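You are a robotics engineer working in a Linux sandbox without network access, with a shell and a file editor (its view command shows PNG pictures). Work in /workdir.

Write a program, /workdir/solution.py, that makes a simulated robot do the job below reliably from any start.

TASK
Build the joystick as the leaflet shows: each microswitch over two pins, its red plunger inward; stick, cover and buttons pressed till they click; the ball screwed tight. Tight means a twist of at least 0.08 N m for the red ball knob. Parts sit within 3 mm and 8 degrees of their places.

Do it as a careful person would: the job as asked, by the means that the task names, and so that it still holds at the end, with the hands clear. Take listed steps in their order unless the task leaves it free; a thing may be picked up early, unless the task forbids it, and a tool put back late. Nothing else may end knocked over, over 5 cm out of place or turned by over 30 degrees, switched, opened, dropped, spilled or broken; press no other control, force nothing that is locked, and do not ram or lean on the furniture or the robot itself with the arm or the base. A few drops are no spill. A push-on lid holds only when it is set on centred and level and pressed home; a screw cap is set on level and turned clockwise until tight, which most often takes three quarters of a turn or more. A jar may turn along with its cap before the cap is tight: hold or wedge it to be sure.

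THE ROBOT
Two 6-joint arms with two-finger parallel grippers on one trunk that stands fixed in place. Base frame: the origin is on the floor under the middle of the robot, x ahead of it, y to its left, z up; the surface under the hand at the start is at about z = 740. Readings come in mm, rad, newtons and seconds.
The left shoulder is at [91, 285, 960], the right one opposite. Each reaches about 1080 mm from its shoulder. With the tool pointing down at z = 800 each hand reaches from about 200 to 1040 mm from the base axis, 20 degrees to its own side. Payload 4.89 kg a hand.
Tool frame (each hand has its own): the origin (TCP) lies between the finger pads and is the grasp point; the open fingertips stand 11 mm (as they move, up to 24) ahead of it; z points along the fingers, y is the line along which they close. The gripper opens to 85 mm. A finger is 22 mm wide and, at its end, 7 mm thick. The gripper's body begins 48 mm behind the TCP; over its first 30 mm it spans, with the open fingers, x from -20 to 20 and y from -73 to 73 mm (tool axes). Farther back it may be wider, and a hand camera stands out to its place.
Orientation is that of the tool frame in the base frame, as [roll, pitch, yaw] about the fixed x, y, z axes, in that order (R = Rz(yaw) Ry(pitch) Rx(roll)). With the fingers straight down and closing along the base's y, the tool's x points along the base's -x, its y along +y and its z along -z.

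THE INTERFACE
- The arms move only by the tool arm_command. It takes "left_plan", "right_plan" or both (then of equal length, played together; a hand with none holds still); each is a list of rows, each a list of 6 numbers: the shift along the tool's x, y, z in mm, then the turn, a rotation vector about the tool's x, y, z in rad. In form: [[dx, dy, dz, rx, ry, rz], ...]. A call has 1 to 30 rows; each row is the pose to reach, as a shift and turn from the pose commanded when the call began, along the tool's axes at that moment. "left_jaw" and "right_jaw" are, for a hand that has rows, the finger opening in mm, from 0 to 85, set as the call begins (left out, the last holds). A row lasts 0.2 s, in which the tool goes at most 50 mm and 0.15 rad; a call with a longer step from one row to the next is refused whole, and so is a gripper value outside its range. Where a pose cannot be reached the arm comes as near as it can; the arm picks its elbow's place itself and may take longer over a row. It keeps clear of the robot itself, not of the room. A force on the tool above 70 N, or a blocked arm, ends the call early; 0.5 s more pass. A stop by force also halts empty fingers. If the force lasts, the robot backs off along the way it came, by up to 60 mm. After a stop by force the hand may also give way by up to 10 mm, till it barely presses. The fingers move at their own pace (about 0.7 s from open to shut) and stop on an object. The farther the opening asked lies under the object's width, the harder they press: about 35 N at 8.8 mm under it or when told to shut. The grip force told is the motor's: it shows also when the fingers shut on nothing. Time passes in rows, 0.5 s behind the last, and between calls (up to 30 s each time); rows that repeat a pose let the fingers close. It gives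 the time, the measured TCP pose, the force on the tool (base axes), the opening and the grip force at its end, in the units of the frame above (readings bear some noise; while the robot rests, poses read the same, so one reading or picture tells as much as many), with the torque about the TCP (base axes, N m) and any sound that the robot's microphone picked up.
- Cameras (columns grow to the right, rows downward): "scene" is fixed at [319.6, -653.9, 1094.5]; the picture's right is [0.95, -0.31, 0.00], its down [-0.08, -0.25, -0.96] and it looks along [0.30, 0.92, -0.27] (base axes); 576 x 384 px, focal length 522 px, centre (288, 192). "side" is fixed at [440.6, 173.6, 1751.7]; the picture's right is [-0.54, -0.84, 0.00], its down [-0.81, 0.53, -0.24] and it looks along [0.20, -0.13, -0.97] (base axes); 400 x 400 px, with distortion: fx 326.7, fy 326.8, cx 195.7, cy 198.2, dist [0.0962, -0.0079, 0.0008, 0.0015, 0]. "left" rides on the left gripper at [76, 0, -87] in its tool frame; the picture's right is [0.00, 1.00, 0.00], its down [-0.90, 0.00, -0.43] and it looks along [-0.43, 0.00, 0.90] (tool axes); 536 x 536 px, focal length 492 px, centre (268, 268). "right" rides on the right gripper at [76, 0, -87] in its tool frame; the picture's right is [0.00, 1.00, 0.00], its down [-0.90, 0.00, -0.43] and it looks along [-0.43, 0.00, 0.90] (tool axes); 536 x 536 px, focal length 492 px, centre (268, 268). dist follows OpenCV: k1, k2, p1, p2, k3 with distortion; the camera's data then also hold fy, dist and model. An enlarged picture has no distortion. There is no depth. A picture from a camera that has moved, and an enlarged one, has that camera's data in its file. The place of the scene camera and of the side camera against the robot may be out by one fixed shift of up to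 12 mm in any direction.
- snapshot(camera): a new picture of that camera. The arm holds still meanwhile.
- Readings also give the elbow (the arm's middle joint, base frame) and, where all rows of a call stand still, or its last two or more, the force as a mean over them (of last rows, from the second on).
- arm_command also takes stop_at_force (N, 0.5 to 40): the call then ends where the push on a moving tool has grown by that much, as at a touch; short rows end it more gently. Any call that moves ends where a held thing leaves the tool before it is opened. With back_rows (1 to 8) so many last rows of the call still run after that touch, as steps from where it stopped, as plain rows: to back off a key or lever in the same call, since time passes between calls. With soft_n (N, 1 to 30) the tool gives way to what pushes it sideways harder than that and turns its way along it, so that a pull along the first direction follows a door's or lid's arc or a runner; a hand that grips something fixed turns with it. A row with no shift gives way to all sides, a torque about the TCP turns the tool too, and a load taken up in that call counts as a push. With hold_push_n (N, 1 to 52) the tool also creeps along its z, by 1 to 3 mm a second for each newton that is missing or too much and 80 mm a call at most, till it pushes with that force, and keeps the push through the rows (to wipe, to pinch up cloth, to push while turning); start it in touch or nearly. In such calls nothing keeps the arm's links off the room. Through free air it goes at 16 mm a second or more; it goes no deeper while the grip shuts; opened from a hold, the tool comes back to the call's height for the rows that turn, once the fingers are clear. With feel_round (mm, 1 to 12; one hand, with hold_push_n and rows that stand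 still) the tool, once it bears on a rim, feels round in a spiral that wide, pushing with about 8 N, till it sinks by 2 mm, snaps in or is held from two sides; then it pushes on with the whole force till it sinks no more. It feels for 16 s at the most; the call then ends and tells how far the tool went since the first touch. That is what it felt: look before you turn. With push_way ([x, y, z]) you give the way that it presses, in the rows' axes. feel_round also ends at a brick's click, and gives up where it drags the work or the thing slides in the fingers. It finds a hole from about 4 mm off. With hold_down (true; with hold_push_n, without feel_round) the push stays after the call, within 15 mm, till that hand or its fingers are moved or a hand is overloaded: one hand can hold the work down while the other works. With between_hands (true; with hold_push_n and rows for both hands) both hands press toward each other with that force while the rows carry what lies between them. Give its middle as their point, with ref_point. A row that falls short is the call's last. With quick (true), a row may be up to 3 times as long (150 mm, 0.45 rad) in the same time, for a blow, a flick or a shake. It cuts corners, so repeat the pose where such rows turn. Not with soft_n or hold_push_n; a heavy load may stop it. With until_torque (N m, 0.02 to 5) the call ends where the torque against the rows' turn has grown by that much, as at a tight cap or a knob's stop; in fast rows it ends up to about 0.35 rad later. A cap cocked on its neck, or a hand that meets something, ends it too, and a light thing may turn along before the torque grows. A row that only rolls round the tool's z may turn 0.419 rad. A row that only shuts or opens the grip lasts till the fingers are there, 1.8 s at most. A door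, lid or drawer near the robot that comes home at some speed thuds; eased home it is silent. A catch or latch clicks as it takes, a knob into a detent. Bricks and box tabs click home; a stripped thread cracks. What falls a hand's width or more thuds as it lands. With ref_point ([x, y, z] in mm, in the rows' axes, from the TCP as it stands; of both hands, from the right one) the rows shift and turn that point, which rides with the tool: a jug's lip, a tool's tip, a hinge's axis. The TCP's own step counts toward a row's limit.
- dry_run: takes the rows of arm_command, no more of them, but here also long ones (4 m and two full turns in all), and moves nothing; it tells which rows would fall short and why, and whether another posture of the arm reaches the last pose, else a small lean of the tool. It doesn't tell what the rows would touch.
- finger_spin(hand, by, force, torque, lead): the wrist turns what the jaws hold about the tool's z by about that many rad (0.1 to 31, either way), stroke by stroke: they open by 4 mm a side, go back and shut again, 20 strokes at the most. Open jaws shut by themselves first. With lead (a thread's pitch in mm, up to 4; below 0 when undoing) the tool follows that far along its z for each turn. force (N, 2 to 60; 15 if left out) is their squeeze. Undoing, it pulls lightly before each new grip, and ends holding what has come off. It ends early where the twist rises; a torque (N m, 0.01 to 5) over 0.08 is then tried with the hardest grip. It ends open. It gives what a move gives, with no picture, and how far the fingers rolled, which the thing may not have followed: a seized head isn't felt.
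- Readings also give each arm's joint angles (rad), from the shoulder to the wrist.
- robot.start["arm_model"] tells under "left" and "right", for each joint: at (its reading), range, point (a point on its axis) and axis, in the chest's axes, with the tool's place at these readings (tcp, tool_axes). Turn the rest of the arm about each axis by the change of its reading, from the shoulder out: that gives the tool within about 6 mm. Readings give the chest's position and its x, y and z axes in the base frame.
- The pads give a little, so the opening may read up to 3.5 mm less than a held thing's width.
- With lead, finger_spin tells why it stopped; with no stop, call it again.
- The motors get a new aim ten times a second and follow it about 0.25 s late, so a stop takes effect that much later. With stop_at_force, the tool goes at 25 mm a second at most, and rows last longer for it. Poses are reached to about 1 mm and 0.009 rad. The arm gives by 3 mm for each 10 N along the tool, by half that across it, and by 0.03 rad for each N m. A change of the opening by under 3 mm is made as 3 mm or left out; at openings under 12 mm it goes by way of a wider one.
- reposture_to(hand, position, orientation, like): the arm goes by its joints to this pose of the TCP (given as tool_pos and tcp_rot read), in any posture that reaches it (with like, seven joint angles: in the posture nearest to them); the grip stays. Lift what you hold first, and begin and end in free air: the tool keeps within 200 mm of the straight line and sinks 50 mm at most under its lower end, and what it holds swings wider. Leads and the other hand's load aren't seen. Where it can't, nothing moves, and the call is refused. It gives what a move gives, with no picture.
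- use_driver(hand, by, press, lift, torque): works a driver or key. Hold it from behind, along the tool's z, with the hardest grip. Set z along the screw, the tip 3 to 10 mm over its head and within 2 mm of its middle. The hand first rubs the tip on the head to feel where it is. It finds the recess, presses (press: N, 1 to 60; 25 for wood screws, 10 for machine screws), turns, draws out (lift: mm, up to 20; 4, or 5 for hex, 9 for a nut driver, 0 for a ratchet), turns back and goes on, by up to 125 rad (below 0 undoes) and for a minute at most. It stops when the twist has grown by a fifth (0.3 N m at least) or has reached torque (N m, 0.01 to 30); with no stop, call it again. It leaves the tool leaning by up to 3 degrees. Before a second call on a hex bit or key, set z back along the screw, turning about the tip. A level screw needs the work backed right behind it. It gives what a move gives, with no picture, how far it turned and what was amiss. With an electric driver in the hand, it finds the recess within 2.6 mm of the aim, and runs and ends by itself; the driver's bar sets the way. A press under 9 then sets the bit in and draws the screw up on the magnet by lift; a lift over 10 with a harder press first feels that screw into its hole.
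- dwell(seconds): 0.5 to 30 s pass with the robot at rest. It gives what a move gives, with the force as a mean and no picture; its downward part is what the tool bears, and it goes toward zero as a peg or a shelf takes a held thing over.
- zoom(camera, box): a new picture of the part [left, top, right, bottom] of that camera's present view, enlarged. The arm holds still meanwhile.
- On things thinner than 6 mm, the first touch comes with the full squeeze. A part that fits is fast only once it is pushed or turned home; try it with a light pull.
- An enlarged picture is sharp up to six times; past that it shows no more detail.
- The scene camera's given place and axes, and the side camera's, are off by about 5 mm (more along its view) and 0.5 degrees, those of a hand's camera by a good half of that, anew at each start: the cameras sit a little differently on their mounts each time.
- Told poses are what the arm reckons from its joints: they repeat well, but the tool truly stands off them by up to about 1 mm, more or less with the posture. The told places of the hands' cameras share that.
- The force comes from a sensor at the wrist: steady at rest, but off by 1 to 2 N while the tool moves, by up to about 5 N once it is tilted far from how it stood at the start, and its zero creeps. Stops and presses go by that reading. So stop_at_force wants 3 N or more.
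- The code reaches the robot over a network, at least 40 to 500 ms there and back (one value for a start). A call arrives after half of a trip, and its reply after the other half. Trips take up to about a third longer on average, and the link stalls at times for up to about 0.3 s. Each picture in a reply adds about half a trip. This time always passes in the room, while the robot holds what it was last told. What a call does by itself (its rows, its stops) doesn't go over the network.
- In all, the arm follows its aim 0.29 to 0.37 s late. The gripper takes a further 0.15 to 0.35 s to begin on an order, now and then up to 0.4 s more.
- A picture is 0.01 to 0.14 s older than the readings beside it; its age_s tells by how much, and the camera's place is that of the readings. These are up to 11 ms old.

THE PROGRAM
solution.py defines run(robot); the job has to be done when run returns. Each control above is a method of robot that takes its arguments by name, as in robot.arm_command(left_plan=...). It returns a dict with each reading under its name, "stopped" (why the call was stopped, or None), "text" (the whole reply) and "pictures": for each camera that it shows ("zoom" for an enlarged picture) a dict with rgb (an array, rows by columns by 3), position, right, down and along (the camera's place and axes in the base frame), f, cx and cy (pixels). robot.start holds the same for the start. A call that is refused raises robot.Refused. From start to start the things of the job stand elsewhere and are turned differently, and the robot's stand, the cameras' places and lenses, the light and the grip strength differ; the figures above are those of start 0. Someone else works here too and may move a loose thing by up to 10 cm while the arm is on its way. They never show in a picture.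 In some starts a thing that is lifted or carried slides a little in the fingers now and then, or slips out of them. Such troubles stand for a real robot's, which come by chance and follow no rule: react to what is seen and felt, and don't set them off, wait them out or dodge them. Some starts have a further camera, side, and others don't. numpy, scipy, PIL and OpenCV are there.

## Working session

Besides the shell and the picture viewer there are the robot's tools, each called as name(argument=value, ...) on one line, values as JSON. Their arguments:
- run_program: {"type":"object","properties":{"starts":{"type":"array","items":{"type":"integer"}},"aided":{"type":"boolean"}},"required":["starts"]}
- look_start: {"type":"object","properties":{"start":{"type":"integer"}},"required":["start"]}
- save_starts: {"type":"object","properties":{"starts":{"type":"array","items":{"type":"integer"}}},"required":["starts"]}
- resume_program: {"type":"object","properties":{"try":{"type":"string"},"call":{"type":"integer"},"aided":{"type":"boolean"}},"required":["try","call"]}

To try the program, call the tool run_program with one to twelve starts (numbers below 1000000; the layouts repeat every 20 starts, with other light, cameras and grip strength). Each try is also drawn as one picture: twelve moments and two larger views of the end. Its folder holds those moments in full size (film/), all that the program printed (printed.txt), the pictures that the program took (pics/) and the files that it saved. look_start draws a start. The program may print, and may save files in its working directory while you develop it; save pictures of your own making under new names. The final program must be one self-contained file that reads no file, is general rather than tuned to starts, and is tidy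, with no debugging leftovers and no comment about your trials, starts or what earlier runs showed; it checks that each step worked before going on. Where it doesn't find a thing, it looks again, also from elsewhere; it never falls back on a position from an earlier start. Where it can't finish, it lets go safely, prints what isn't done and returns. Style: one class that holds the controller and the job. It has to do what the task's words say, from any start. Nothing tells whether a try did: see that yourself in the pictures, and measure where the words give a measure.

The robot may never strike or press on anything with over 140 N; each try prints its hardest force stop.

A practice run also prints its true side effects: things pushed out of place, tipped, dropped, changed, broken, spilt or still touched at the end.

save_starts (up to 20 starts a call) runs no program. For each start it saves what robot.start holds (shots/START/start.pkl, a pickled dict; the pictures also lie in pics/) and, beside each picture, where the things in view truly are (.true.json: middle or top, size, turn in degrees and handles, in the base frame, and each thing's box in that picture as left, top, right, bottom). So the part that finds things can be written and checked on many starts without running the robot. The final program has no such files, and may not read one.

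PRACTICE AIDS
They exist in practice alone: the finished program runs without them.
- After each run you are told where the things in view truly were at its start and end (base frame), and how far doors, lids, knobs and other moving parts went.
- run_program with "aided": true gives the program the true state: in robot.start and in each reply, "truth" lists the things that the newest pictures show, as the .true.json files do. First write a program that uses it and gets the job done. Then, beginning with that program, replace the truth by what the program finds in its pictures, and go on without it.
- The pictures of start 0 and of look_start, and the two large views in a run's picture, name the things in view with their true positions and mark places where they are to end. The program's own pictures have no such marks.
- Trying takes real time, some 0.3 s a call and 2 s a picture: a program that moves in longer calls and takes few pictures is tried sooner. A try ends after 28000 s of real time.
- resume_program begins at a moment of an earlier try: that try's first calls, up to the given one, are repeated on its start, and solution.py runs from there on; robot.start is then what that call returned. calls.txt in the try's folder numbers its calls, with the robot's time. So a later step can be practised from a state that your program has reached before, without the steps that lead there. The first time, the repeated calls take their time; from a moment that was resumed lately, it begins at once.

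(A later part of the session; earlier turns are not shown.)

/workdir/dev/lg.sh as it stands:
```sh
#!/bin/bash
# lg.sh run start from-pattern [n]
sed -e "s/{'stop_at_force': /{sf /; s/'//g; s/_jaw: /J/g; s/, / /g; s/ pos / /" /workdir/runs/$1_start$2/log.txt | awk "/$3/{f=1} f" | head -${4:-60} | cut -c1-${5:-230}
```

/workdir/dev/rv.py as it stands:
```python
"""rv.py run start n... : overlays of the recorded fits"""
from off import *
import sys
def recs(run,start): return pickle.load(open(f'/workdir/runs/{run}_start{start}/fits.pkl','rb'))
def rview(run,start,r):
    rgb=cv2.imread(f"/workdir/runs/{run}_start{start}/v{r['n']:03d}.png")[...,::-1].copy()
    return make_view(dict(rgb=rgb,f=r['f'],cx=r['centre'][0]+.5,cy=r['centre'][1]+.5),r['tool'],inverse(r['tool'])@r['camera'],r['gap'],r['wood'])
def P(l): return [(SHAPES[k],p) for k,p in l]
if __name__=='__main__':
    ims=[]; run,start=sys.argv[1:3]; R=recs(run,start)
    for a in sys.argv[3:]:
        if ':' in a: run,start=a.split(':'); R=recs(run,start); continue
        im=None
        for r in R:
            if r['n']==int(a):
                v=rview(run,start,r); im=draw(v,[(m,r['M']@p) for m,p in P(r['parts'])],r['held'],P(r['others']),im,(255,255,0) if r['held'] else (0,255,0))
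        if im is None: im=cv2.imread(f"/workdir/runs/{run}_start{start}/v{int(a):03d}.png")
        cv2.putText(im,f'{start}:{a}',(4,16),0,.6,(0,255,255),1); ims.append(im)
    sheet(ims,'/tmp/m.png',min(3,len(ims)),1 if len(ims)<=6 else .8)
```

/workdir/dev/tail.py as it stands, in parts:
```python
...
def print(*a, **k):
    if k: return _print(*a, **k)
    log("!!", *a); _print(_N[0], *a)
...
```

```bash
cd /workdir; dev/lg.sh 012 1 "^3[0-9] " 50 200; echo; grep -n "insert\|!!" runs/012_start1/log.txt | tr '\n' ';' | cut -c1-1500
```

```text
30 t65 r arm 6 {sf 6.0} [539.0 -22.9 800.9] y10 err [-0.1 -0.5 -0.2] F [0.4 -0.4 0.6] Tz 0.02 gap 16.4  
31 t67 r arm 2  [539.1 -22.9 801.0] y10 err [-0.1 -1.0 -0.1] F [0.5 -0.5 0.4] Tz 0.02 gap 16.4  
32 t68 r arm 2  [539.4 -21.8 801.0] y10 err [0.2 -0.3 -0.1] F [0.0 -0.1 -0.5] Tz 0.01 gap 16.4  
33 t69 r arm 2  [539.0 -22.7 800.7] y10 err [0.1 -0.8 -0.4] F [0.5 0.4 -0.7] Tz 0.0 gap 16.4  
34 t71 r arm 8 {sf 6.0} [539.2 -21.9 798.7] y10 err [0.3 0.0 8.6] F [0.4 -0.1 0.7] Tz 0.0 gap 16.4 stopped in row 5 (right hand): TOUCH 
   -> insert 7.57
35 t72 r arm 2  [538.7 -23.0 822.7] y10 err [-0.2 -1.1 -0.4] F [-0.1 -0.5 0.2] Tz -0.01 gap 16.4  
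36 t74 r arm 3  [538.6 -22.9 822.7] y10 err [-0.5 -0.5 -0.4] F [0.2 -0.6 0.3] Tz 0.0 gap 16.4  
   TILT microswitch [549.0 -22.0 797.0] -170.0 8 [35.0 19.0 10.0]
   TILT microswitch [549.0 -22.0 797.0] -170.0 8 [35.0 19.0 10.0]
   fit 38 switch 1 held [0.17 0.22 -0.35 | -0.001 0.013 0.014] sup 0.70
   fit 38 switch 1 held [0.09 0.05 -0.21 | -0.005 0.009 0.004] sup 0.71
   fit 37 base 1  [-0.30 -0.17 -0.11 | -0.000 0.000 -0.000] sup 0.87
-- insert [] wall 76
39 t76 r arm 2  [538.6 -22.9 822.7] y10 err [-0.2 -0.9 -0.4] F [0.1 -1.0 -0.4] Tz -0.01 gap 16.4  
40 t78 r arm 6 {sf 6.0} [538.8 -22.7 801.0] y10 err [-0.0 -0.7 0.2] F [-0.2 -0.7 0.3] Tz 0.02 gap 16.4  
41 t79 r arm 2  [538.8 -22.7 801.1] y10 err [-0.0 -1.2 0.3] F [-0.3 -0.7 0.2] Tz 0.02 gap 16.4  
42 t80 r arm 2  [539.4 -21.6 801.0] y10 err [0.6 -0.6 0.2] F [0.2 -0.4 -0.3] Tz 0.01 gap 16.4  
43 t82 r arm 2  [538.3 -21.3 800.9] y10 err [-0.1 0.0 0.1] F [0.2 -0.6 0.6] Tz 0.01 gap 16.4  
44 t83 r arm 8 {sf 6.0} [538.1 -21.6 798.7] y10 err [-0.3 -0.3 8.9] F [-0.4 -0.3 0.6] Tz 0.01 gap 16.4 stopped in row 5 (right hand): TOUCH 
   -> insert 7.88
45 t84 r arm 2  [538.1 -21.9 822.1] y10 err [-0.3 -0.6 -0.7] F [0.6 -0.1 -1.2] Tz -0.02 gap 16.4  
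46 t86 r arm 3  [539.4 -22.6 822.4] y10 err [0.6 -0.6 -0.4] F [-0.5 0.0 -0.7] Tz -0.01 gap 16.4  
   TILT microswitch [549.0 -22.0 797.0] -170.0 8 [35.0 19.0 10.0]
   TILT microswitch [549.0 -22.0 797.0] -170.0 8 [35.0 19.0 10.0]
   fit 48 switch 1 held [0.07 0.05 -0.13 | -0.002 -0.001 0.007] sup 0.69
   fit 48 switch 1 held [0.13 0.01 -0.21 | -0.002 0.001 0.005] sup 0.67
   fit 47 base 1  [-0.03 0.25 -0.06 | -0.000 -0.000 0.000] sup 0.87
-- insert [] wall 89
49 t88 r arm 2  [539.4 -22.6 822.4] y10 err [0.3 -0.6 -0.4] F [-0.1 -0.1 -0.7] Tz -0.01 gap 16.4  
50 t90 r arm 6 {sf 6.0} [539.1 -22.9 800.2] y10 err [-0.0 -0.9 -0.4] F [-0.2 -1.0 -0.1] Tz 0.01 gap 16.4  
51 t91 r arm 2  [539.6 -22.2 800.1] y10 err [0.4 -1.0 -0.5] F [0.2 -0.3 0.4] Tz 0.0 gap 16.4  
52 t92 r arm 2  [538.4 -21.5 800.1] y10 err [-0.4 -0.4 -0.5] F [0.3 -0.7 -0.2] Tz 0.01 gap 16.4  
53 t94 r arm 2  [539.6 -21.9 800.2] y10 err [0.2 -0.5 -0.4] F [-0.4 -0.6 0.5] Tz 0.01 gap 16.4  
54 t95 r arm 8 {sf 6.0} [539.0 -21.9 798.6] y10 err [-0.4 -0.5 9.0] F [-0.8 -0.6 1.3] Tz 0.02 gap 16.4 stopped in row 5 (right hand): TOUCH 
   -> insert 7.97
55 t97 r arm 2  [539.1 -21.9 822.3] y10 err [-0.3 -0.5 -0.3] F [-0.5 -0.8 -0.2] Tz 0.0 gap 16.4  
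56 t98 r arm 3  [539.3 -22.2 822.5] y10 err [0.2 -0.2 -0.1] F [-0.2 -0.5 -0.5] Tz -0.01 gap 16.4  
   TILT microswitch [549.0 -22.0 797.0] -170.0 8 [35.0 19.0 10.0]
   TILT microswitch [549.0 -22.0 797.0] -170.0 8 [35.0 19.0 10.0]
   fit 58 switch 1 held [-0.19 0.16 0.27 | -0.002 -0.000 0.008] sup 0.72
   fit 58 switch 1 held [-0.24 0.16 0.34 | -0.001 -0.001 0.008] sup 0.72
   fit 57 base 1  [-0.13 -0.11 0.10 | -0.000 -0.000 0.000] sup 0.88
-- insert [] wall 101
59 t100 r arm 2  [539.0 -23.3 822.4] y11 err [0.1 -1.3 -0.2] F [0.1 -0.4 0.0] Tz 0.01 gap 16.4  
60 t102 r arm 2  [538.4 -21.7 822.2] y11 err [-0.3 -0.7 -0.4] F [-0.1 -0.3 -0.1] Tz 0.0 gap 16.4  
61 t104 r arm 6 {sf 6.0} [538.5 -21.8 801.0] y11 err [-0.2 -0.8 -0.0] F [-0.5 0.5 0.4] Tz 0.02 gap 16.4  
62 t105 r arm 8 {sf 6.0} [538.7 -21.7 798.7] y11 err [-0.0 -0.7 8.7] F [-0.8 -0.4 0.6] Tz 0.02 gap 16.4 stopped in row 5 (right hand): TOUCH 
   -> insert 7.7
!! the switch does not go in

42:-- insert [] wall 64;49:   -> insert 7.57;57:-- insert [] wall 76;64:   -> insert 7.88;72:-- insert [] wall 89;79:   -> insert 7.97;87:-- insert [] wall 101;92:   -> insert 7.7;93:!! the switch does not go in;121:-- insert [] wall 152;127:   -> insert 0.18;147:-- insert [] wall 173;153:   -> insert -0.09;172:-- insert [] wall 197;176:   -> insert 0.12;216:-- insert [] wall 238;220:   -> insert 7.87;228:-- insert [] wall 247;232:   -> insert 7.75;240:-- insert [] wall 257;247:   -> insert 7.62;255:-- insert [] wall 270;262:   -> insert 8.69;263:!! the switch does not go in;296:-- insert [] wall 325;303:   -> insert 0.58;323:-- insert [] wall 350;331:   -> insert 6.59;353:-- insert [] wall 384;357:   -> insert -0.11;378:-- insert [] wall 415;385:   -> insert 0.82;409:-- insert [] wall 450;416:   -> insert 0.65;437:-- insert [] wall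 479;443:   -> insert 0.75;465:-- insert [] wall 509;469:   -> insert 0.21;490:-- insert [] wall 531;497:   -> insert 5.26;510:!! built 11 calls 389 t 814.0 wall 709;
```

```bash
cd /workdir; dev/lg.sh 012 27 "^20[0-9] " 80 200; grep -c TILT runs/012_start27/log.txt
```

```text
200 t343 l arm 10 {sf 6.0} [608.4 111.0 796.5] y-90 err [0.7 -1.0 0.9] F [0.3 0.0 1.9] Tz 0.02 gap 40.0  
   -> insert -0.14
201 t344 l arm 1 {leftJ48.0} [608.4 111.0 795.9] y-90 err [0.7 -1.0 0.3] F [0.1 -0.6 0.1] Tz 0.0 gap 48.4  
202 t346 l arm 3  [608.2 111.1 812.0] y-90 err [0.5 -0.9 0.4] F [-0.4 -0.1 -0.3] Tz -0.01 gap 48.4  
-- check_seated [plate] wall 314
203 t347 l arm 4 {leftJ60.0} [608.0 111.4 870.7] y-90 err [0.3 -0.6 0.7] F [0.2 -0.3 -0.3] Tz 0.0 gap 60.5  
   fit 204 base 7  [0.26 0.24 0.43 | -0.000 0.000 -0.001] sup 0.77
   fit 204 plate 1  [-0.12 -0.06 0.33 | -0.002 -0.001 -0.001] sup 0.96
-- fetch [cover] wall 316
205 t352 l arm 20 {leftJ56.0} [658.9 403.3 870.0] y51 err [0.1 -0.9 0.0] F [-0.3 0.1 -0.5] Tz 0.0 gap 56.4  
   fit 206 cover 1  [0.96 -1.51 -0.78 | -0.000 -0.000 0.021] sup 1.00
207 t358 l arm 23 {leftJ56.0} [657.6 405.1 869.8] y-129 err [0.5 -0.9 -0.2] F [0.1 -0.6 -0.1] Tz 0.0 gap 56.4  
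208 t360 l arm 5  [657.0 405.0 817.7] y-129 err [-0.1 -1.0 -0.1] F [-0.2 -0.1 0.4] Tz 0.03 gap 56.4  
   fit 209 cover 1  [0.38 0.94 -0.67 | -0.000 -0.000 -0.001] sup 0.95
210 t362 l arm 2  [656.7 406.1 818.0] y-129 err [0.3 -0.2 0.2] F [-0.1 -0.3 0.6] Tz 0.03 gap 56.4  
211 t363 l arm 2  [656.1 405.7 817.7] y-129 err [0.1 -0.1 -0.1] F [0.1 0.0 0.3] Tz 0.0 gap 56.4  
212 t365 l arm 6 {sf 6.0} [656.1 405.3 800.8] y-129 err [0.1 -0.5 0.0] F [-0.1 -0.4 0.4] Tz 0.01 gap 56.4  
213 t366 l arm 1 {leftJ34.0} [656.1 405.3 800.8] y-129 err [0.1 -0.5 0.0] F [-0.3 -0.5 0.4] Tz 0.02 gap 43.9  
214 t368 l arm 5  [655.9 405.4 900.1] y-129 err [-0.1 -0.4 0.1] F [-0.5 -0.4 -0.9] Tz -0.01 gap 34.5 stopped in row 5 (left hand): the held thing left the tool; the commanded pose is now the measured 
!! the cover slipped out
215 t373 l arm 20 {leftJ85.0 rightJ85.0} [573.6 201.0 1148.4] y0 err [-0.6 -0.1 -0.2] F [-0.2 -0.5 0.5] Tz 0.0 gap 85.2  
218 t385 r arm 7 {leftJ85.0 rightJ85.0} [447.4 -127.8 1033.4] y-0 err [-0.3 -0.1 -0.3] F [0.2 0.5 -0.2] Tz 0.0 gap 85.2  
SURVEY base [608.55 110.47] -90 [(washer [544.0 -110.0] 1.0) (holder [665.0 -16.0] 1.0) (button [569.0 250.0] 0.91) (ball [700.0 -105.0] 0.77) (button [812.0 332.0] 0.76) (pack [626.0 -246.0] 0.68) (c
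-- fetch [cover] wall 351
221 t393 r arm 11  [449.2 -479.8 1000.2] y-0 err [-0.8 0.2 0.2] F [-0.3 0.4 -0.6] Tz -0.03 gap 85.2  
222 t396 l arm 12 {leftJ56.0} [647.7 414.7 869.6] y45 err [0.6 0.2 -0.4] F [-1.1 0.2 -0.1] Tz 0.02 gap 56.4  
   fit 223 cover 1  [-3.59 -0.38 -0.71 | -0.000 0.000 -0.037] sup 1.00
224 t402 l arm 23 {leftJ56.0} [646.3 416.1 869.8] y-135 err [0.3 -0.2 -0.2] F [-0.2 -0.3 0.3] Tz 0.01 gap 56.4  
225 t404 l arm 5  [646.4 416.1 817.7] y-135 err [0.4 -0.2 -0.1] F [0.2 0.2 0.6] Tz 0.02 gap 56.0  
   fit 226 cover 1  [0.60 0.90 -0.50 | -0.000 -0.000 -0.001] sup 0.93
227 t405 l arm 2  [644.8 416.8 817.6] y-135 err [-0.1 0.5 -0.2] F [0.1 -0.2 0.5] Tz 0.01 gap 56.4  
228 t407 l arm 6 {sf 6.0} [644.7 416.6 800.8] y-135 err [-0.2 0.3 0.0] F [-0.1 -0.8 0.2] Tz 0.02 gap 56.4  
229 t409 l arm 1 {leftJ34.0} [644.7 416.6 800.9] y-135 err [-0.2 0.3 0.1] F [0.2 -0.7 0.2] Tz 0.03 gap 43.9  
230 t411 l arm 5  [645.2 416.7 899.8] y-135 err [0.3 0.4 -0.3] F [-0.2 -0.5 -1.5] Tz 0.0 gap 43.9  
231 t415 l arm 19  [673.3 110.7 900.0] y0 err [-0.1 -0.0 -0.1] F [-0.2 -0.4 -0.8] Tz 0.0 gap 43.9  
   fit 232 cover 1 held [0.02 0.02 0.17 | 0.007 0.001 0.001] sup 0.96
   fit 232 base 7  [-1.01 0.13 -0.32 | -0.000 0.000 -0.001] sup 0.84
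-- insert [] wall 371
233 t418 l arm 5  [608.3 111.7 900.3] y-0 err [-0.2 0.3 0.2] F [-0.1 0.1 -1.2] Tz 0.02 gap 43.9  
234 t422 l arm 19 {sf 6.0} [608.4 111.2 824.1] y-0 err [-0.1 -0.2 -0.4] F [-0.3 -0.1 -1.0] Tz 0.03 gap 43.9  
235 t425 l arm 9 {sf 6.0} [608.6 111.6 814.0] y0 err [0.1 0.2 2.5] F [0.0 -0.1 1.0] Tz 0.06 gap 43.9 stopped in row 9 (left hand): TOUCH 
   -> insert 1.51
236 t428 l arm 10 {hold_push_n: 20} [608.8 111.5 813.6] y0 err [0.3 0.1 -0.4] F [-3.7 1.4 18.3] Tz 0.12 gap 43.9  
237 t431 l arm 10 {hold_push_n: 27} [609.0 111.7 810.6] y-0 err [0.2 0.2 5.2] F [-6.5 3.0 25.8] Tz -0.02 gap 43.9  [heard: snap]
238 t432 l arm 4  [609.0 111.7 810.6] y-0 err [0.0 0.0 0.0] F [-0.3 0.2 0.3] Tz -0.04 gap 43.9  
239 t434 l arm 1 {leftJ52.0} [609.0 111.7 810.6] y-0 err [0.0 0.0 0.0] F [-0.5 0.3 -0.2] Tz 0.01 gap 52.4  
240 t436 l arm 4  [608.8 111.7 829.4] y-0 err [-0.2 0.0 -0.2] F [0.2 0.0 0.0] Tz 0.0 gap 52.4  
-- check_seated [cover] wall 393
241 t437 l arm 4 {leftJ60.0} [608.6 111.7 869.9] y-0 err [-0.4 0.0 -0.1] F [-0.5 0.1 -0.6] Tz 0.0 gap 60.5  
   fit 242 base 8  [-0.05 0.47 0.00 | 0.000 -0.000 0.000] sup 0.82
   fit 242 cover 1  [0.01 0.01 0.01 | 0.002 -0.001 -0.001] sup 0.91
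-- fetch [button] wall 394
243 t441 l arm 10 {leftJ50.0} [811.1 332.7 869.9] y0 err [-1.3 0.5 -0.1] F [-0.1 -0.4 -0.2] Tz 0.02 gap 50.4  
   fit 244 button 1  [-0.65 0.75 -1.60 | 0.000 -0.000 -0.000] sup 0.87
   fit 244 button 1  [6.03 -6.14 0.19 | -0.000 0.000 -0.000] sup 0.32
245 t443 l arm 1 {leftJ39.6} [811.3 334.5 869.8] y0 err [-0.5 0.0 -0.2] F [-0.1 -0.1 0.0] Tz -0.01 gap 39.3  
246 t445 l arm 5  [810.8 334.9 800.9] y0 err [-1.0 0.4 -0.2] F [-0.2 -0.2 0.2] Tz 0.0 gap 39.3  
   fit 247 button 1  [0.05 -0.30 -0.79 | 0.000 -0.000 0.000] sup 0.95
248 t446 l arm 2  [811.4 333.9 800.9] y0 err [-1.2 -0.0 -0.2] F [-0.7 0.1 -0.1] Tz 0.0 gap 39.3  
249 t448 l arm 6 {sf 6.0} [811.1 333.9 783.7] y0 err [-1.5 -0.0 -0.4] F [0.3 -0.4 0.5] Tz 0.02 gap 39.3  
250 t450 l arm 1 {leftJ17.6} [811.1 333.9 783.8] y0 err [-1.5 -0.0 -0.3] F [0.3 -0.3 0.5] Tz 0.02 gap 27.6  
251 t451 l arm 4  [811.4 334.1 852.3] y0 err [-1.2 0.2 -0.4] F [0.1 -0.8 0.0] Tz 0.0 gap 27.6  
252 t454 l arm 9  [645.6 159.1 852.6] y-14 err [-0.7 -0.5 -0.1] F [-0.1 0.1 0.2] Tz 0.03 gap 17.2 stopped in row 9 (left hand): the held thing left the tool; the commanded pose is now the measured one
!! the button slipped out
253 t455 l arm 1  [645.5 159.2 869.7] y-14 err [-0.1 0.1 -0.3] F [0.3 -0.1 -0.1] Tz -0.01 gap 17.2  
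254 t458 l arm 11 {leftJ85.0 rightJ85.0} [573.9 201.5 1148.6] y-0 err [-0.3 0.4 -0.0] F [-0.3 0.3 0.2] Tz 0.03 gap 84.8  
257 t463 r arm 7 {leftJ85.0 rightJ85.0} [447.5 -127.2 1033.5] y0 err [-0.2 0.5 -0.2] F [-0.1 0.8 0.1] Tz 0.04 gap 85.2  
260 t468 r arm 9 {leftJ85.0 rightJ85.0} [717.6 -128.0 1032.4] y0 err [-0.1 -0.3 -1.3] F [0.5 0.5 -0.6] Tz 0.02 gap 85.2  
263 t474 r arm 11 {leftJ85.0 rightJ85.0} [457.2 -327.7 1033.7] y0 err [-0.5 -0.0 -0.0] F [0.5 1.2 -0.5] Tz 0.04 gap 85.2  
266 t478 r arm 9 {leftJ85.0 rightJ85.0} [717.2 -328.2 1032.8] y0 err [-0.5 -0.5 -0.9] F [0.7 1.0 -0.5] Tz 0.04 gap 85.2  
!! the base is not to be seen
269 t482 r arm 8 {leftJ85.0 rightJ85.0} [575.7 -196.6 1151.2] y0 err [0.2 0.7 -0.5] F [0.2 0.6 0.0] Tz 0.02 gap 85.2  
272 t488 r arm 7 {leftJ85.0 rightJ85.0} [447.6 -127.2 1033.3] y0 err [-0.1 0.5 -0.4] F [0.6 0.3 -0.5] Tz 0.02 gap 85.2  
275 t492 r arm 9 {leftJ85.0 rightJ85.0} [717.6 -128.2 1032.7] y0 err [-0.1 -0.5 -1.0] F [0.0 0.8 0.1] Tz 0.03 gap 85.2  
278 t498 r arm 11 {leftJ85.0 rightJ85.0} [456.9 -327.0 1034.0] y0 err [-0.8 0.7 0.3] F [0.2 0.3 -0.2] Tz 0.0 gap 85.2  
281 t502 r arm 9 {leftJ85.0 rightJ85.0} [716.7 -327.9 1032.8] y0 err [-1.0 -0.2 -0.9] F [0.4 0.9 -0.3] Tz 0.03 gap 85.2  
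!! the base is not to be seen
284 t507 r arm 8 {leftJ85.0 rightJ85.0} [575.3 -197.0 1151.8] y0 err [-0.2 0.3 0.1] F [0.4 0.6 -0.2] Tz 0.0 gap 85.2  
287 t512 r arm 7 {leftJ85.0 rightJ85.0} [447.1 -127.7 1033.6] y0 err [-0.6 -0.0 -0.1] F [0.2 0.9 -0.3] Tz 0.05 gap 85.2  
290 t517 r arm 9 {leftJ85.0 rightJ85.0} [717.7 -128.2 1032.7] y0 err [0.0 -0.5 -1.0] F [0.1 0.7 0.5] Tz 0.02 gap 85.2  
9
```

```bash
cd /workdir; dev/lg.sh 012 1 "^1[89] " 22 200; echo ======; dev/lg.sh 012 27 "^[67][0-9] " 48 200; grep -n "TILT" runs/012_start*/log.txt | cut -c1-140 | uniq -f2 | head -40
```

```text
18 t49 r arm 14 {rightJ50.0} [405.4 -146.1 870.2] y19 err [0.0 -0.3 0.2] F [0.5 -0.4 -0.2] Tz 0.01 gap 50.4  
   fit 19 switch 1  [0.38 0.66 -0.28 | 0.000 0.000 0.060] sup 1.00
20 t52 r arm 1 {rightJ30.4} [406.1 -147.7 870.2] y18 err [0.0 -0.2 0.2] F [0.0 -0.1 -0.4] Tz 0.01 gap 30.4  
21 t54 r arm 6  [406.0 -147.9 783.0] y18 err [-0.1 -0.4 0.1] F [0.0 -0.6 -0.1] Tz 0.03 gap 30.4  
   fit 22 switch 1  [0.31 0.45 -0.09 | 0.000 -0.000 0.002] sup 1.00
23 t56 r arm 5 {sf 6.0} [406.2 -147.6 769.0] y18 err [0.1 -0.1 0.4] F [-0.4 -0.6 0.8] Tz 0.02 gap 30.4  
24 t58 r arm 1 {rightJ8.399999999999999} [406.2 -147.6 769.3] y18 err [0.1 -0.1 0.7] F [-0.8 -0.8 1.6] Tz 0.02 gap 18.5  
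25 t59 r arm 3  [405.5 -148.1 822.2] y18 err [-0.6 -0.6 -0.1] F [0.7 0.0 -0.5] Tz 0.0 gap 18.5  
26 t61 r arm 7  [539.1 -22.7 822.4] y5 err [0.1 -0.8 0.1] F [-0.1 -0.9 0.4] Tz -0.01 gap 16.4  
   TILT microswitch [549.0 -22.0 797.0] -175.0 9 [35.0 19.0 10.0]
   TILT microswitch [549.0 -22.0 797.0] -175.0 9 [35.0 19.0 10.0]
   fit 28 switch 1 held [-0.13 0.01 0.73 | -0.004 -0.009 0.086] sup 0.65
   fit 28 switch 1 held [-0.16 0.15 0.75 | -0.004 -0.005 0.092] sup 0.66
   fit 27 base 1  [0.38 0.09 0.09 | -0.000 0.000 0.001] sup 0.83
-- insert [] wall 64
29 t63 r arm 2  [539.0 -23.2 822.2] y10 err [-0.1 -0.8 -0.1] F [-0.4 -0.3 -0.4] Tz 0.01 gap 16.4  
30 t65 r arm 6 {sf 6.0} [539.0 -22.9 800.9] y10 err [-0.1 -0.5 -0.2] F [0.4 -0.4 0.6] Tz 0.02 gap 16.4  
31 t67 r arm 2  [539.1 -22.9 801.0] y10 err [-0.1 -1.0 -0.1] F [0.5 -0.5 0.4] Tz 0.02 gap 16.4  
32 t68 r arm 2  [539.4 -21.8 801.0] y10 err [0.2 -0.3 -0.1] F [0.0 -0.1 -0.5] Tz 0.01 gap 16.4  
33 t69 r arm 2  [539.0 -22.7 800.7] y10 err [0.1 -0.8 -0.4] F [0.5 0.4 -0.7] Tz 0.0 gap 16.4  
34 t71 r arm 8 {sf 6.0} [539.2 -21.9 798.7] y10 err [0.3 0.0 8.6] F [0.4 -0.1 0.7] Tz 0.0 gap 16.4 stopped in row 5 (right hand): TOUCH 
   -> insert 7.57
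======
60 t125 l arm 12 {leftJ50.0} [480.9 220.3 870.2] y79 err [0.2 -0.4 0.2] F [0.1 -0.1 -0.1] Tz 0.01 gap 50.4  
   fit 61 switch 1  [-0.34 -0.22 -0.16 | 0.000 0.000 -0.141] sup 0.90
62 t127 l arm 1 {leftJ30.4} [481.4 221.5 870.5] y78 err [-0.1 -0.6 0.5] F [-0.3 -0.4 0.2] Tz 0.01 gap 30.4  
63 t129 l arm 6  [481.9 221.2 783.3] y78 err [0.4 -0.9 0.4] F [-0.2 -0.2 0.4] Tz 0.02 gap 30.4  
   fit 64 switch 1  [0.42 -0.16 0.06 | 0.000 -0.000 -0.002] sup 1.00
65 t131 l arm 2  [480.4 221.6 783.1] y78 err [-0.6 -0.9 0.2] F [0.0 0.0 0.1] Tz 0.02 gap 30.4  
66 t132 l arm 2  [481.5 222.0 783.3] y78 err [-0.1 -0.6 0.4] F [-0.7 -0.1 0.0] Tz 0.02 gap 30.4  
67 t134 l arm 5 {sf 6.0} [481.8 222.1 768.9] y78 err [0.2 -0.5 0.3] F [-0.1 0.0 0.5] Tz 0.02 gap 30.4  
68 t135 l arm 1 {leftJ8.399999999999999} [481.8 222.1 769.1] y78 err [0.2 -0.5 0.5] F [-0.4 0.0 0.9] Tz 0.01 gap 18.5  
69 t137 l arm 3  [481.7 222.3 822.3] y78 err [0.1 -0.3 0.2] F [0.0 -0.1 0.0] Tz 0.0 gap 18.5  
70 t140 l arm 12  [608.8 129.2 822.2] y0 err [-0.6 -1.0 0.1] F [0.0 0.0 0.9] Tz 0.03 gap 16.4  
   TILT microswitch [618.0 128.0 796.0] -180.0 9 [35.0 19.0 10.0]
   TILT microswitch [618.0 128.0 796.0] -180.0 9 [35.0 19.0 10.0]
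   fit 72 switch 1 held [0.75 -1.17 0.82 | -0.003 0.002 0.020] sup 0.54
   fit 72 switch 1 held [0.60 -1.36 1.09 | -0.003 -0.010 0.007] sup 0.64
   fit 71 base 3  [-0.71 -0.47 -0.24 | -0.000 0.000 0.001] sup 0.63
-- insert [] wall 133
73 t142 l arm 2  [609.4 131.2 822.4] y0 err [-0.3 -1.1 0.3] F [-0.6 0.0 0.1] Tz 0.01 gap 16.4  
74 t143 l arm 2  [609.9 132.4 822.4] y0 err [-0.1 -0.8 0.3] F [-0.3 -0.2 -0.2] Tz 0.02 gap 16.4  
75 t145 l arm 6 {sf 6.0} [609.7 132.2 801.0] y0 err [-0.3 -1.0 0.0] F [-0.2 -0.5 0.6] Tz 0.02 gap 16.4  
76 t146 l arm 8 {sf 6.0} [609.8 132.0 800.5] y0 err [-0.2 -1.2 10.5] F [-0.3 -0.7 1.6] Tz 0.02 gap 16.4 stopped in row 4 (left hand): TOUCH 
   -> insert 9.52
77 t148 l arm 2  [610.0 132.0 822.6] y0 err [0.0 -1.2 -0.3] F [-0.1 0.0 0.1] Tz -0.01 gap 16.4  
78 t149 l arm 3  [609.9 132.0 822.6] y0 err [0.2 -0.3 -0.3] F [-0.3 -0.1 0.1] Tz -0.01 gap 16.4  
   TILT microswitch [618.0 131.0 796.0] -179.0 9 [35.0 19.0 10.0]
   TILT microswitch [618.0 131.0 796.0] -179.0 9 [35.0 19.0 10.0]
   fit 80 switch 1 held [0.12 -0.06 -0.20 | -0.003 0.005 -0.002] sup 0.64
   fit 80 switch 1 held [0.17 -0.05 -0.26 | -0.003 0.006 -0.002] sup 0.64
   fit 79 base 3  [0.43 0.26 0.26 | 0.000 -0.000 -0.001] sup 0.70
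-- insert [] wall 142
81 t151 l arm 2  [610.2 131.1 822.2] y0 err [0.2 -0.9 -0.7] F [-0.1 -0.3 0.2] Tz -0.02 gap 16.4  
82 t153 l arm 6 {sf 6.0} [609.9 131.1 801.0] y0 err [-0.1 -0.9 -0.0] F [-0.1 -0.4 0.5] Tz 0.01 gap 16.4  
83 t154 l arm 2  [609.9 131.1 801.2] y0 err [-0.2 -1.6 0.2] F [-0.2 0.0 0.4] Tz 0.01 gap 16.4  
84 t155 l arm 2  [610.6 132.5 801.1] y0 err [0.4 -0.9 0.1] F [-0.4 -0.4 0.4] Tz 0.0 gap 16.4  
85 t156 l arm 2  [609.7 132.0 800.7] y0 err [0.0 -1.0 -0.3] F [0.0 -0.4 -0.2] Tz -0.01 gap 16.4  
86 t158 l arm 8 {sf 6.0} [609.8 132.0 800.4] y0 err [0.1 -1.0 10.4] F [0.2 -1.1 0.5] Tz 0.01 gap 16.4 stopped in row 4 (left hand): TOUCH 
   -> insert 9.36
87 t159 l arm 2  [609.7 132.0 823.4] y0 err [0.0 -1.0 0.4] F [0.1 0.2 -0.4] Tz 0.01 gap 16.4  
88 t161 l arm 3  [610.0 131.0 823.1] y0 err [0.0 -1.0 0.1] F [0.2 0.3 -0.5] Tz 0.02 gap 16.4  
   TILT microswitch [619.0 130.0 797.0] -179.0 9 [35.0 19.0 10.0]
   TILT microswitch [619.0 130.0 797.0] -179.0 9 [35.0 19.0 10.0]
   fit 90 switch 1 held [-0.09 0.01 0.18 | -0.003 -0.005 -0.000] sup 0.68
   fit 90 switch 1 held [-0.19 0.01 0.32 | -0.003 -0.007 -0.001] sup 0.70
   fit 89 base 3  [-0.01 -0.24 -0.24 | 0.000 -0.000 0.000] sup 0.70
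-- insert [] wall 154
91 t162 l arm 2  [610.0 131.0 823.2] y0 err [0.3 -1.1 0.2] F [0.1 0.4 -0.2] Tz 0.01 gap 16.4  
92 t164 l arm 2  [609.5 132.0 823.4] y0 err [0.0 -0.9 0.4] F [0.2 -0.3 -0.3] Tz 0.01 gap 16.4  
93 t166 l arm 6 {sf 6.0} [609.4 132.1 800.7] y0 err [-0.1 -0.8 -0.4] F [0.3 0.2 0.0] Tz 0.02 gap 16.4  
runs/012_start1/log.txt:37:   TILT microswitch [549.0, -22.0, 797.0] -175.0 9 [35.0, 19.0, 10.0]
runs/012_start1/log.txt:52:   TILT microswitch [549.0, -22.0, 797.0] -170.0 8 [35.0, 19.0, 10.0]
runs/012_start1/log.txt:97:   TILT microswitch [418.0, -2.0, 798.0] -169.0 8 [35.0, 19.0, 10.0]
runs/012_start1/log.txt:211:   TILT microswitch [560.0, -49.0, 797.0] 94.0 9 [35.0, 19.0, 10.0]
runs/012_start1/log.txt:212:   TILT microswitch [560.0, -50.0, 797.0] 94.0 9 [35.0, 19.0, 10.0]
runs/012_start1/log.txt:223:   TILT microswitch [561.0, -49.0, 798.0] 100.0 9 [35.0, 19.0, 10.0]
runs/012_start1/log.txt:235:   TILT microswitch [561.0, -50.0, 798.0] 100.0 8 [35.0, 19.0, 10.0]
runs/012_start1/log.txt:250:   TILT microswitch [561.0, -49.0, 798.0] 100.0 8 [35.0, 19.0, 10.0]
runs/012_start1/log.txt:267:   TILT microswitch [503.0, -275.0, 798.0] 100.0 8 [35.0, 19.0, 10.0]
runs/012_start1/log.txt:291:   TILT microswitch [560.0, -49.0, 796.0] 96.0 7 [35.0, 19.0, 10.0]
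runs/012_start27/log.txt:87:   TILT microswitch [618.0, 128.0, 796.0] -180.0 9 [35.0, 19.0, 10.0]
runs/012_start27/log.txt:100:   TILT microswitch [618.0, 131.0, 796.0] -179.0 9 [35.0, 19.0, 10.0]
runs/012_start27/log.txt:115:   TILT microswitch [619.0, 130.0, 797.0] -179.0 9 [35.0, 19.0, 10.0]
runs/012_start27/log.txt:128:   TILT microswitch [618.0, 130.0, 797.0] -179.0 9 [35.0, 19.0, 10.0]
runs/012_start27/log.txt:146:   TILT microswitch [745.0, 253.0, 796.0] -179.0 8 [35.0, 19.0, 10.0]
runs/012_start28/log.txt:245:   TILT red fire button [730.0, 115.0, 753.0] 69.0 80 [28.0, 28.0, 30.0]
```

```bash
cd /workdir/dev; python3 rv.py 012 1 27 28 38 012:27 100 101 255
```

```text
[ WARN:0@0.612] global loadsave.cpp:275 findDecoder imread_('/workdir/runs/012_start27/v100.png'): can't open/read file: check file path/integrity
[ WARN:0@0.612] global loadsave.cpp:275 findDecoder imread_('/workdir/runs/012_start27/v101.png'): can't open/read file: check file path/integrity
Traceback (most recent call last):
  File "/workdir/dev/rv.py", line 19, in <module>
    sheet(ims,'/tmp/m.png',min(3,len(ims)),1 if len(ims)<=6 else .8)
    ~~~~~^^^^^^^^^^^^^^^^^^^^^^^^^^^^^^^^^^^^^^^^^^^^^^^^^^^^^^^^^^^
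  File "/workdir/dev/off.py", line 26, in sheet
    a=np.vstack([np.hstack(ims[i:i+cols]) for i in range(0,len(ims),cols)])
                 ~~~~~~~~~^^^^^^^^^^^^^^^
ValueError: all the input arrays must have same number of dimensions, but the array at index 0 has 1 dimension(s) and the array at index 2 has 3 dimension(s)
```

```bash
cd /workdir/dev; python3 rv.py 012 1 27 28 38 012:27 71 72 255
```

```text
(no output)
```

View /tmp/m.png

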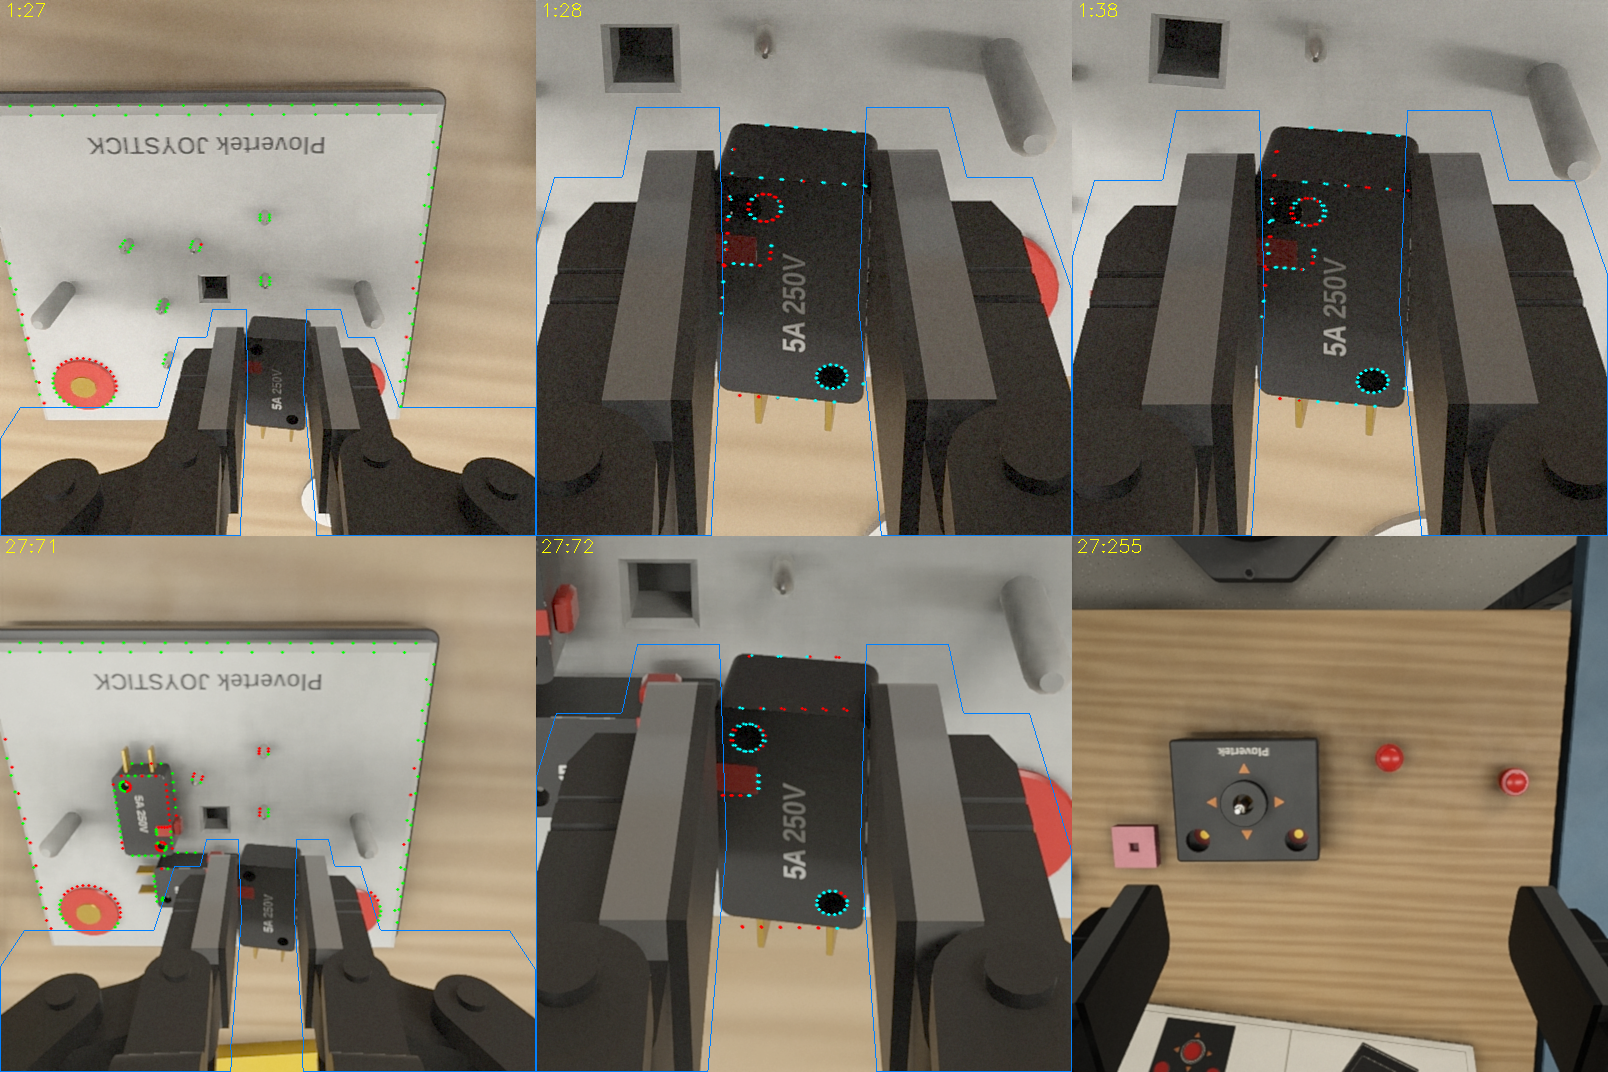

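```bash
cd /workdir; dev/lg.sh 012 28 "^18[3-9] " 12 220; for s in 1 17 19 26 27 28; do echo "== $s"; grep " held " runs/012_start$s/log.txt | awk '{gsub(/[\[\]]/,""); if (($6>0.9||$6<-0.9)||($8>1||$8<-1)||($11>0.03||$11<-0.03)||$NF<0.8) print}' | uniq -w 14 | head -12; done; grep -h -A3 "check_seated" runs/012_start*/log.txt | grep "fit" | awk '{print $3, $NF}' | sort | awk '{a[$1]=a[$1]" "$2} END{for(k in a) print k, a[k]}' | cut -c1-260; grep -A1 "screw_tight" -A8 runs/012_start19/log.txt | cut -c1-330
```

```text
183 t302 l arm 5  [490.3 151.2 800.5] y-15 err [-1.3 -0.1 -0.6] F [-0.7 0.5 0.3] Tz 0.0 gap 39.2  
   fit 184 button 1  [-0.04 0.09 -0.74 | -0.000 -0.000 0.000] sup 0.92
185 t303 l arm 2  [492.1 151.5 800.6] y-15 err [-0.6 0.1 -0.5] F [-0.4 0.1 0.2] Tz -0.01 gap 39.2  
186 t305 l arm 6 {sf 6.0} [491.7 151.6 783.9] y-15 err [-1.0 0.2 -0.2] F [-0.6 -0.6 0.4] Tz 0.0 gap 39.2  
187 t306 l arm 1 {leftJ17.6} [491.6 151.6 784.0] y-15 err [-1.1 0.2 -0.1] F [-0.6 -0.5 0.8] Tz -0.01 gap 27.5  
188 t308 l arm 4  [492.2 151.1 852.9] y-15 err [-0.5 -0.3 -0.5] F [-0.6 -0.6 -0.9] Tz -0.02 gap 27.5  
189 t310 l arm 6  [648.0 120.1 852.6] y-11 err [-0.7 0.3 -0.8] F [-0.4 0.3 -0.7] Tz -0.01 gap 17.2 stopped in row 6 (left hand): the held thing left the tool; the commanded pose is now the measured one 
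!! the button slipped out
190 t310 l arm 1  [648.0 120.1 870.0] y-11 err [0.0 0.0 0.0] F [-0.7 -0.6 -1.2] Tz -0.02 gap 17.2  
191 t314 l arm 11 {leftJ85.0 rightJ85.0} [578.3 199.2 1148.0] y0 err [0.2 -0.3 0.0] F [-0.2 0.2 -1.3] Tz -0.01 gap 85.1  
   TILT red fire button [730.0 115.0 753.0] 69.0 80 [28.0 28.0 30.0]
   TILT red fire button [730.0 115.0 753.0] 69.0 80 [28.0 28.0 30.0]
== 1
   fit 28 switch 1 held -0.13 0.01 0.73 | -0.004 -0.009 0.086 sup 0.65
   fit 38 switch 1 held 0.17 0.22 -0.35 | -0.001 0.013 0.014 sup 0.70
   fit 48 switch 1 held 0.07 0.05 -0.13 | -0.002 -0.001 0.007 sup 0.69
   fit 58 switch 1 held -0.19 0.16 0.27 | -0.002 -0.000 0.008 sup 0.72
   fit 65 switch 1 held -0.40 0.66 0.30 | 0.003 0.015 0.032 sup 0.55
   fit 162 switch 1 held 0.36 -0.28 0.35 | -0.004 0.001 0.084 sup 0.68
   fit 169 switch 1 held -0.06 0.02 0.09 | -0.005 -0.000 -0.005 sup 0.71
   fit 176 switch 1 held -0.03 0.03 0.07 | -0.005 -0.001 0.002 sup 0.65
   fit 186 switch 1 held -0.04 0.15 0.04 | -0.001 0.001 0.006 sup 0.70
   fit 195 switch 1 held -0.07 -0.35 0.14 | -0.004 -0.007 -0.026 sup 0.63
   fit 218 switch 1 held -0.19 1.35 2.58 | 0.007 0.013 -0.017 sup 0.79
   fit 264 plate 1 held -0.28 -0.04 2.96 | -0.005 -0.003 -0.007 sup 0.99
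== 17
== 19
== 26
== 27
   fit 72 switch 1 held 0.75 -1.17 0.82 | -0.003 0.002 0.020 sup 0.54
   fit 80 switch 1 held 0.12 -0.06 -0.20 | -0.003 0.005 -0.002 sup 0.64
   fit 90 switch 1 held -0.09 0.01 0.18 | -0.003 -0.005 -0.000 sup 0.68
   fit 98 switch 1 held 0.04 0.05 -0.08 | -0.003 0.005 0.004 sup 0.66
   fit 108 switch 1 held -0.53 -0.07 0.81 | -0.003 -0.001 -0.001 sup 0.73
214 t368 l arm 5  pos 655.9, 405.4, 900.1 y-129 err -0.1, -0.4, 0.1 F -0.5, -0.4, -0.9 Tz -0.01 gap 34.5 stopped in row 5 (left hand): the held thing left the tool; the commanded pose is now the measured one 
252 t454 l arm 9  pos 645.6, 159.1, 852.6 y-14 err -0.7, -0.5, -0.1 F -0.1, 0.1, 0.2 Tz 0.03 gap 17.2 stopped in row 9 (left hand): the held thing left the tool; the commanded pose is now the measured one 
== 28
189 t310 l arm 6  pos 648.0, 120.1, 852.6 y-11 err -0.7, 0.3, -0.8 F -0.4, 0.3, -0.7 Tz -0.01 gap 17.2 stopped in row 6 (left hand): the held thing left the tool; the commanded pose is now the measured one 
switch  0.72 0.73 0.77 0.79 0.80 0.80 0.81 0.82 0.83 0.84 0.85 0.86 0.87 0.87 0.87 0.88 0.89 0.90 0.91 0.92 0.92 0.95 0.96 0.96
washer  0.55 0.61 0.63 0.64
base  0.70 0.72 0.73 0.74 0.74 0.74 0.74 0.75 0.75 0.75 0.76 0.76 0.76 0.76 0.77 0.77 0.77 0.77 0.77 0.77 0.78 0.78 0.79 0.79 0.79 0.79 0.79 0.79 0.80 0.80 0.80 0.81 0.81 0.82 0.82 0.82 0.83 0.83 0.83 0.83 0.83 0.83 0.84 0.84 0.84 0.84 0.85 0.85 0.86 0.86 0.86
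ball  1.00 1.00 1.00 1.00
plate  0.95 0.96 0.96 0.96 0.96 0.97
stick  0.84 0.91 0.92 0.92 0.92 0.92
cover  0.91 0.92 0.95 0.95 0.96 0.97
button  0.94 0.95 0.96 0.96 0.97 0.97 0.99 0.99 0.99
-- screw_tight [] wall 353
246 t461 r fin 0 {'hand': 'right', 'by': 25.0, 'force': 25, 'torque': 0.06, 'lead': 1.0} pos [703.2, -27.0, 856.0] y-134 err [0.5, 1.5, -1.6] F [0.5, 0.2, 0.3] Tz 0.02 gap 50.4  ['fingers rolled: 18.5', 'strokes: 7']
247 t530 r fin 0 {'hand': 'right', 'by': 25.0, 'force': 25, 'torque': 0.06, 'lead': 1.0} pos [704.2, -28.0, 856.2] y-134 err [1.0, -1.0, 0.2] F [0.3, 0.3, -0.5] Tz 0.02 gap 49.6  ['fingers rolled: 15.708', 'strokes: 6']
248 t567 r fin 0 {'hand': 'right', 'by': 25.0, 'force': 25, 'torque': 0.06, 'lead': 1.0} pos [703.6, -28.0, 856.0] y29 err [-0.6, 0.0, -0.2] F [0.9, 0.2, 0.6] Tz 0.03 gap 50.4 the twist at the wrist rose to the torque asked for ['fingers rolled: 3.264', 'strokes: 4', 'stopped: the twist at the wrist rose to the torque asked for'
249 t569 r arm 1 {'right_jaw': 0.0} pos [703.6, -28.0, 856.2] y29 err [0.0, 0.0, 0.2] F [0.8, 0.4, 1.0] Tz 0.04 gap 34.4  
250 t573 r arm 30 {'until_torque': 0.2} pos [703.3, -27.8, 856.2] y21 err [-0.3, 0.2, 0.2] F [0.8, 0.5, 0.5] Tz 0.2 gap 34.4 stopped in row 9 (right hand): the torque grew by the amount asked; the commanded pose is now the measured one 
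251 t575 r arm 1 {'right_jaw': 42.6} pos [703.2, -27.8, 856.1] y20 err [-0.1, 0.0, -0.1] F [0.9, 0.6, 0.3] Tz 0.01 gap 42.4  
252 t577 r arm 7  pos [703.0, -27.7, 893.8] y20 err [-0.3, 0.1, 0.1] F [0.7, 0.1, 0.1] Tz -0.01 gap 42.4  
-- check_seated ['ball'] wall 533
```

```bash
cd /workdir; ls runs/012_start27 | head -8; ls runs/012_start27/film; cd dev; python3 - <<'E'
import cv2, numpy as np, glob
ims=[]
for s,ns in ((27,(255,256,264)),(28,(192,193,195))):
    fs=sorted(glob.glob(f'/workdir/runs/012_start{s}/v*.png'))
    print([f[-7:-4] for f in fs][-34:])
E
```

```text
calls.txt
film
film.png
fits.pkl
log.txt
pics
printed.txt
solution.py
00_0s.png
01_37s.png
02_70s.png
03_96s.png
04_122s.png
05_153s.png
06_181s.png
07_228s.png
08_282s.png
09_352s.png
10_437s.png
11_529s.png
['232', '242', '244', '247', '255', '256', '258', '259', '261', '262', '264', '265', '267', '268', '270', '271', '273', '274', '276', '277', '279', '280', '282', '283', '285', '286', '288', '289', '291', '292', '294', '295', '297', '298']
['170', '179', '181', '184', '192', '193', '195', '196', '198', '199', '201', '202', '204', '205', '207', '208', '210', '211', '213', '214', '216', '217', '219', '220', '222', '223', '225', '226', '228', '229', '231', '232', '234', '235']
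```

```bash
cd /workdir; python3 - <<'E'
import cv2, numpy as np
a=cv2.imread('runs/012_start27/v255.png')[200:300,400:500]; b=cv2.imread('runs/012_start28/v192.png'); c=cv2.imread('runs/012_start28/v198.png')
cv2.imwrite('/tmp/m.png',np.hstack([cv2.resize(a,(536,536),interpolation=cv2.INTER_CUBIC),b,c]))
E
grep -n "no room" -B14 runs/012_start26/log.txt | grep -v "^[0-9]*-[0-9]* t" | cut -c1-420; grep "SURVEY" runs/012_start26/log.txt | cut -c1-600
```

```text
149--- insert [] wall 198
153-   -> insert 6.14
158--- check_seated ['stick'] wall 216
160-   fit 126 base 6  [-0.03 -0.19 -0.12 | 0.000 0.000 0.002] sup 0.83
161-   fit 126 stick 1  [-0.46 -0.03 0.90 | 0.000 0.012 -0.007] sup 0.92
162--- fetch ['plate'] wall 217
163:!! there is no room to grip the plate
165-SURVEY base [642.   -6.8] 89 [('washer', [721.0, -256.0], 1.0), ('holder', [663.0, -164.0], 1.0), ('ball', [518.0, -256.0], 1.0), ('cover', [578.0, 175.0], 0.96), ('button', [875.0, 154.0], 0.84), ('button', [800.0, 136.0], 0.8), ('plate', [744.0, 1.0], 0.72), ('pack', [624.0, -394.0], 0.68)]
166--- fetch ['plate'] wall 231
167:!! there is no room to grip the plate
SURVEY base [639.19  -4.6 ] 89 [('washer', [718.0, -254.0], 1.0), ('holder', [660.0, -162.0], 1.0), ('ball', [516.0, -253.0], 1.0), ('stick', [588.0, -226.0], 0.96), ('switch', [564.0, -313.0], 0.92), ('switch', [501.0, 32.0], 0.9), ('button', [883.0, 149.0], 0.86), ('switch', [475.0, -53.0], 0.86), ('button', [807.0, 131.0], 0.85), ('switch', [503.0, -137.0], 0.81), ('cover', [582.0, 170.0], 0.78), ('pack', [622.0, -392.0], 0.67), ('plate', [742.0, 3.0], 0.64)]
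SURVEY base [641.92  -7.67] 89 [('washer', [721.0, -257.0], 1.0), ('holder', [663.0, -165.0], 1.0), ('ball', [519.0, -256.0], 1.0), ('stick', [591.0, -228.0], 0.98), ('cover', [578.0, 175.0], 0.96), ('switch', [504.0, 29.0], 0.89), ('switch', [506.0, -140.0], 0.84), ('button', [801.0, 135.0], 0.83), ('button', [876.0, 153.0], 0.83), ('switch', [517.0, -89.0], 0.74), ('plate', [745.0, 1.0], 0.72), ('pack', [624.0, -394.0], 0.69)]
SURVEY base [642.   -6.8] 89 [('washer', [721.0, -256.0], 1.0), ('holder', [663.0, -164.0], 1.0), ('ball', [518.0, -256.0], 1.0), ('cover', [578.0, 175.0], 0.96), ('button', [875.0, 154.0], 0.84), ('button', [800.0, 136.0], 0.8), ('plate', [744.0, 1.0], 0.72), ('pack', [624.0, -394.0], 0.68)]
SURVEY base [642.    -6.78] 89 [('washer', [721.0, -256.0], 1.0), ('holder', [663.0, -164.0], 1.0), ('ball', [518.0, -256.0], 1.0), ('cover', [579.0, 174.0], 0.96), ('button', [876.0, 153.0], 0.83), ('button', [801.0, 135.0], 0.8), ('plate', [746.0, 0.0], 0.72), ('pack', [624.0, -394.0], 0.67)]
```

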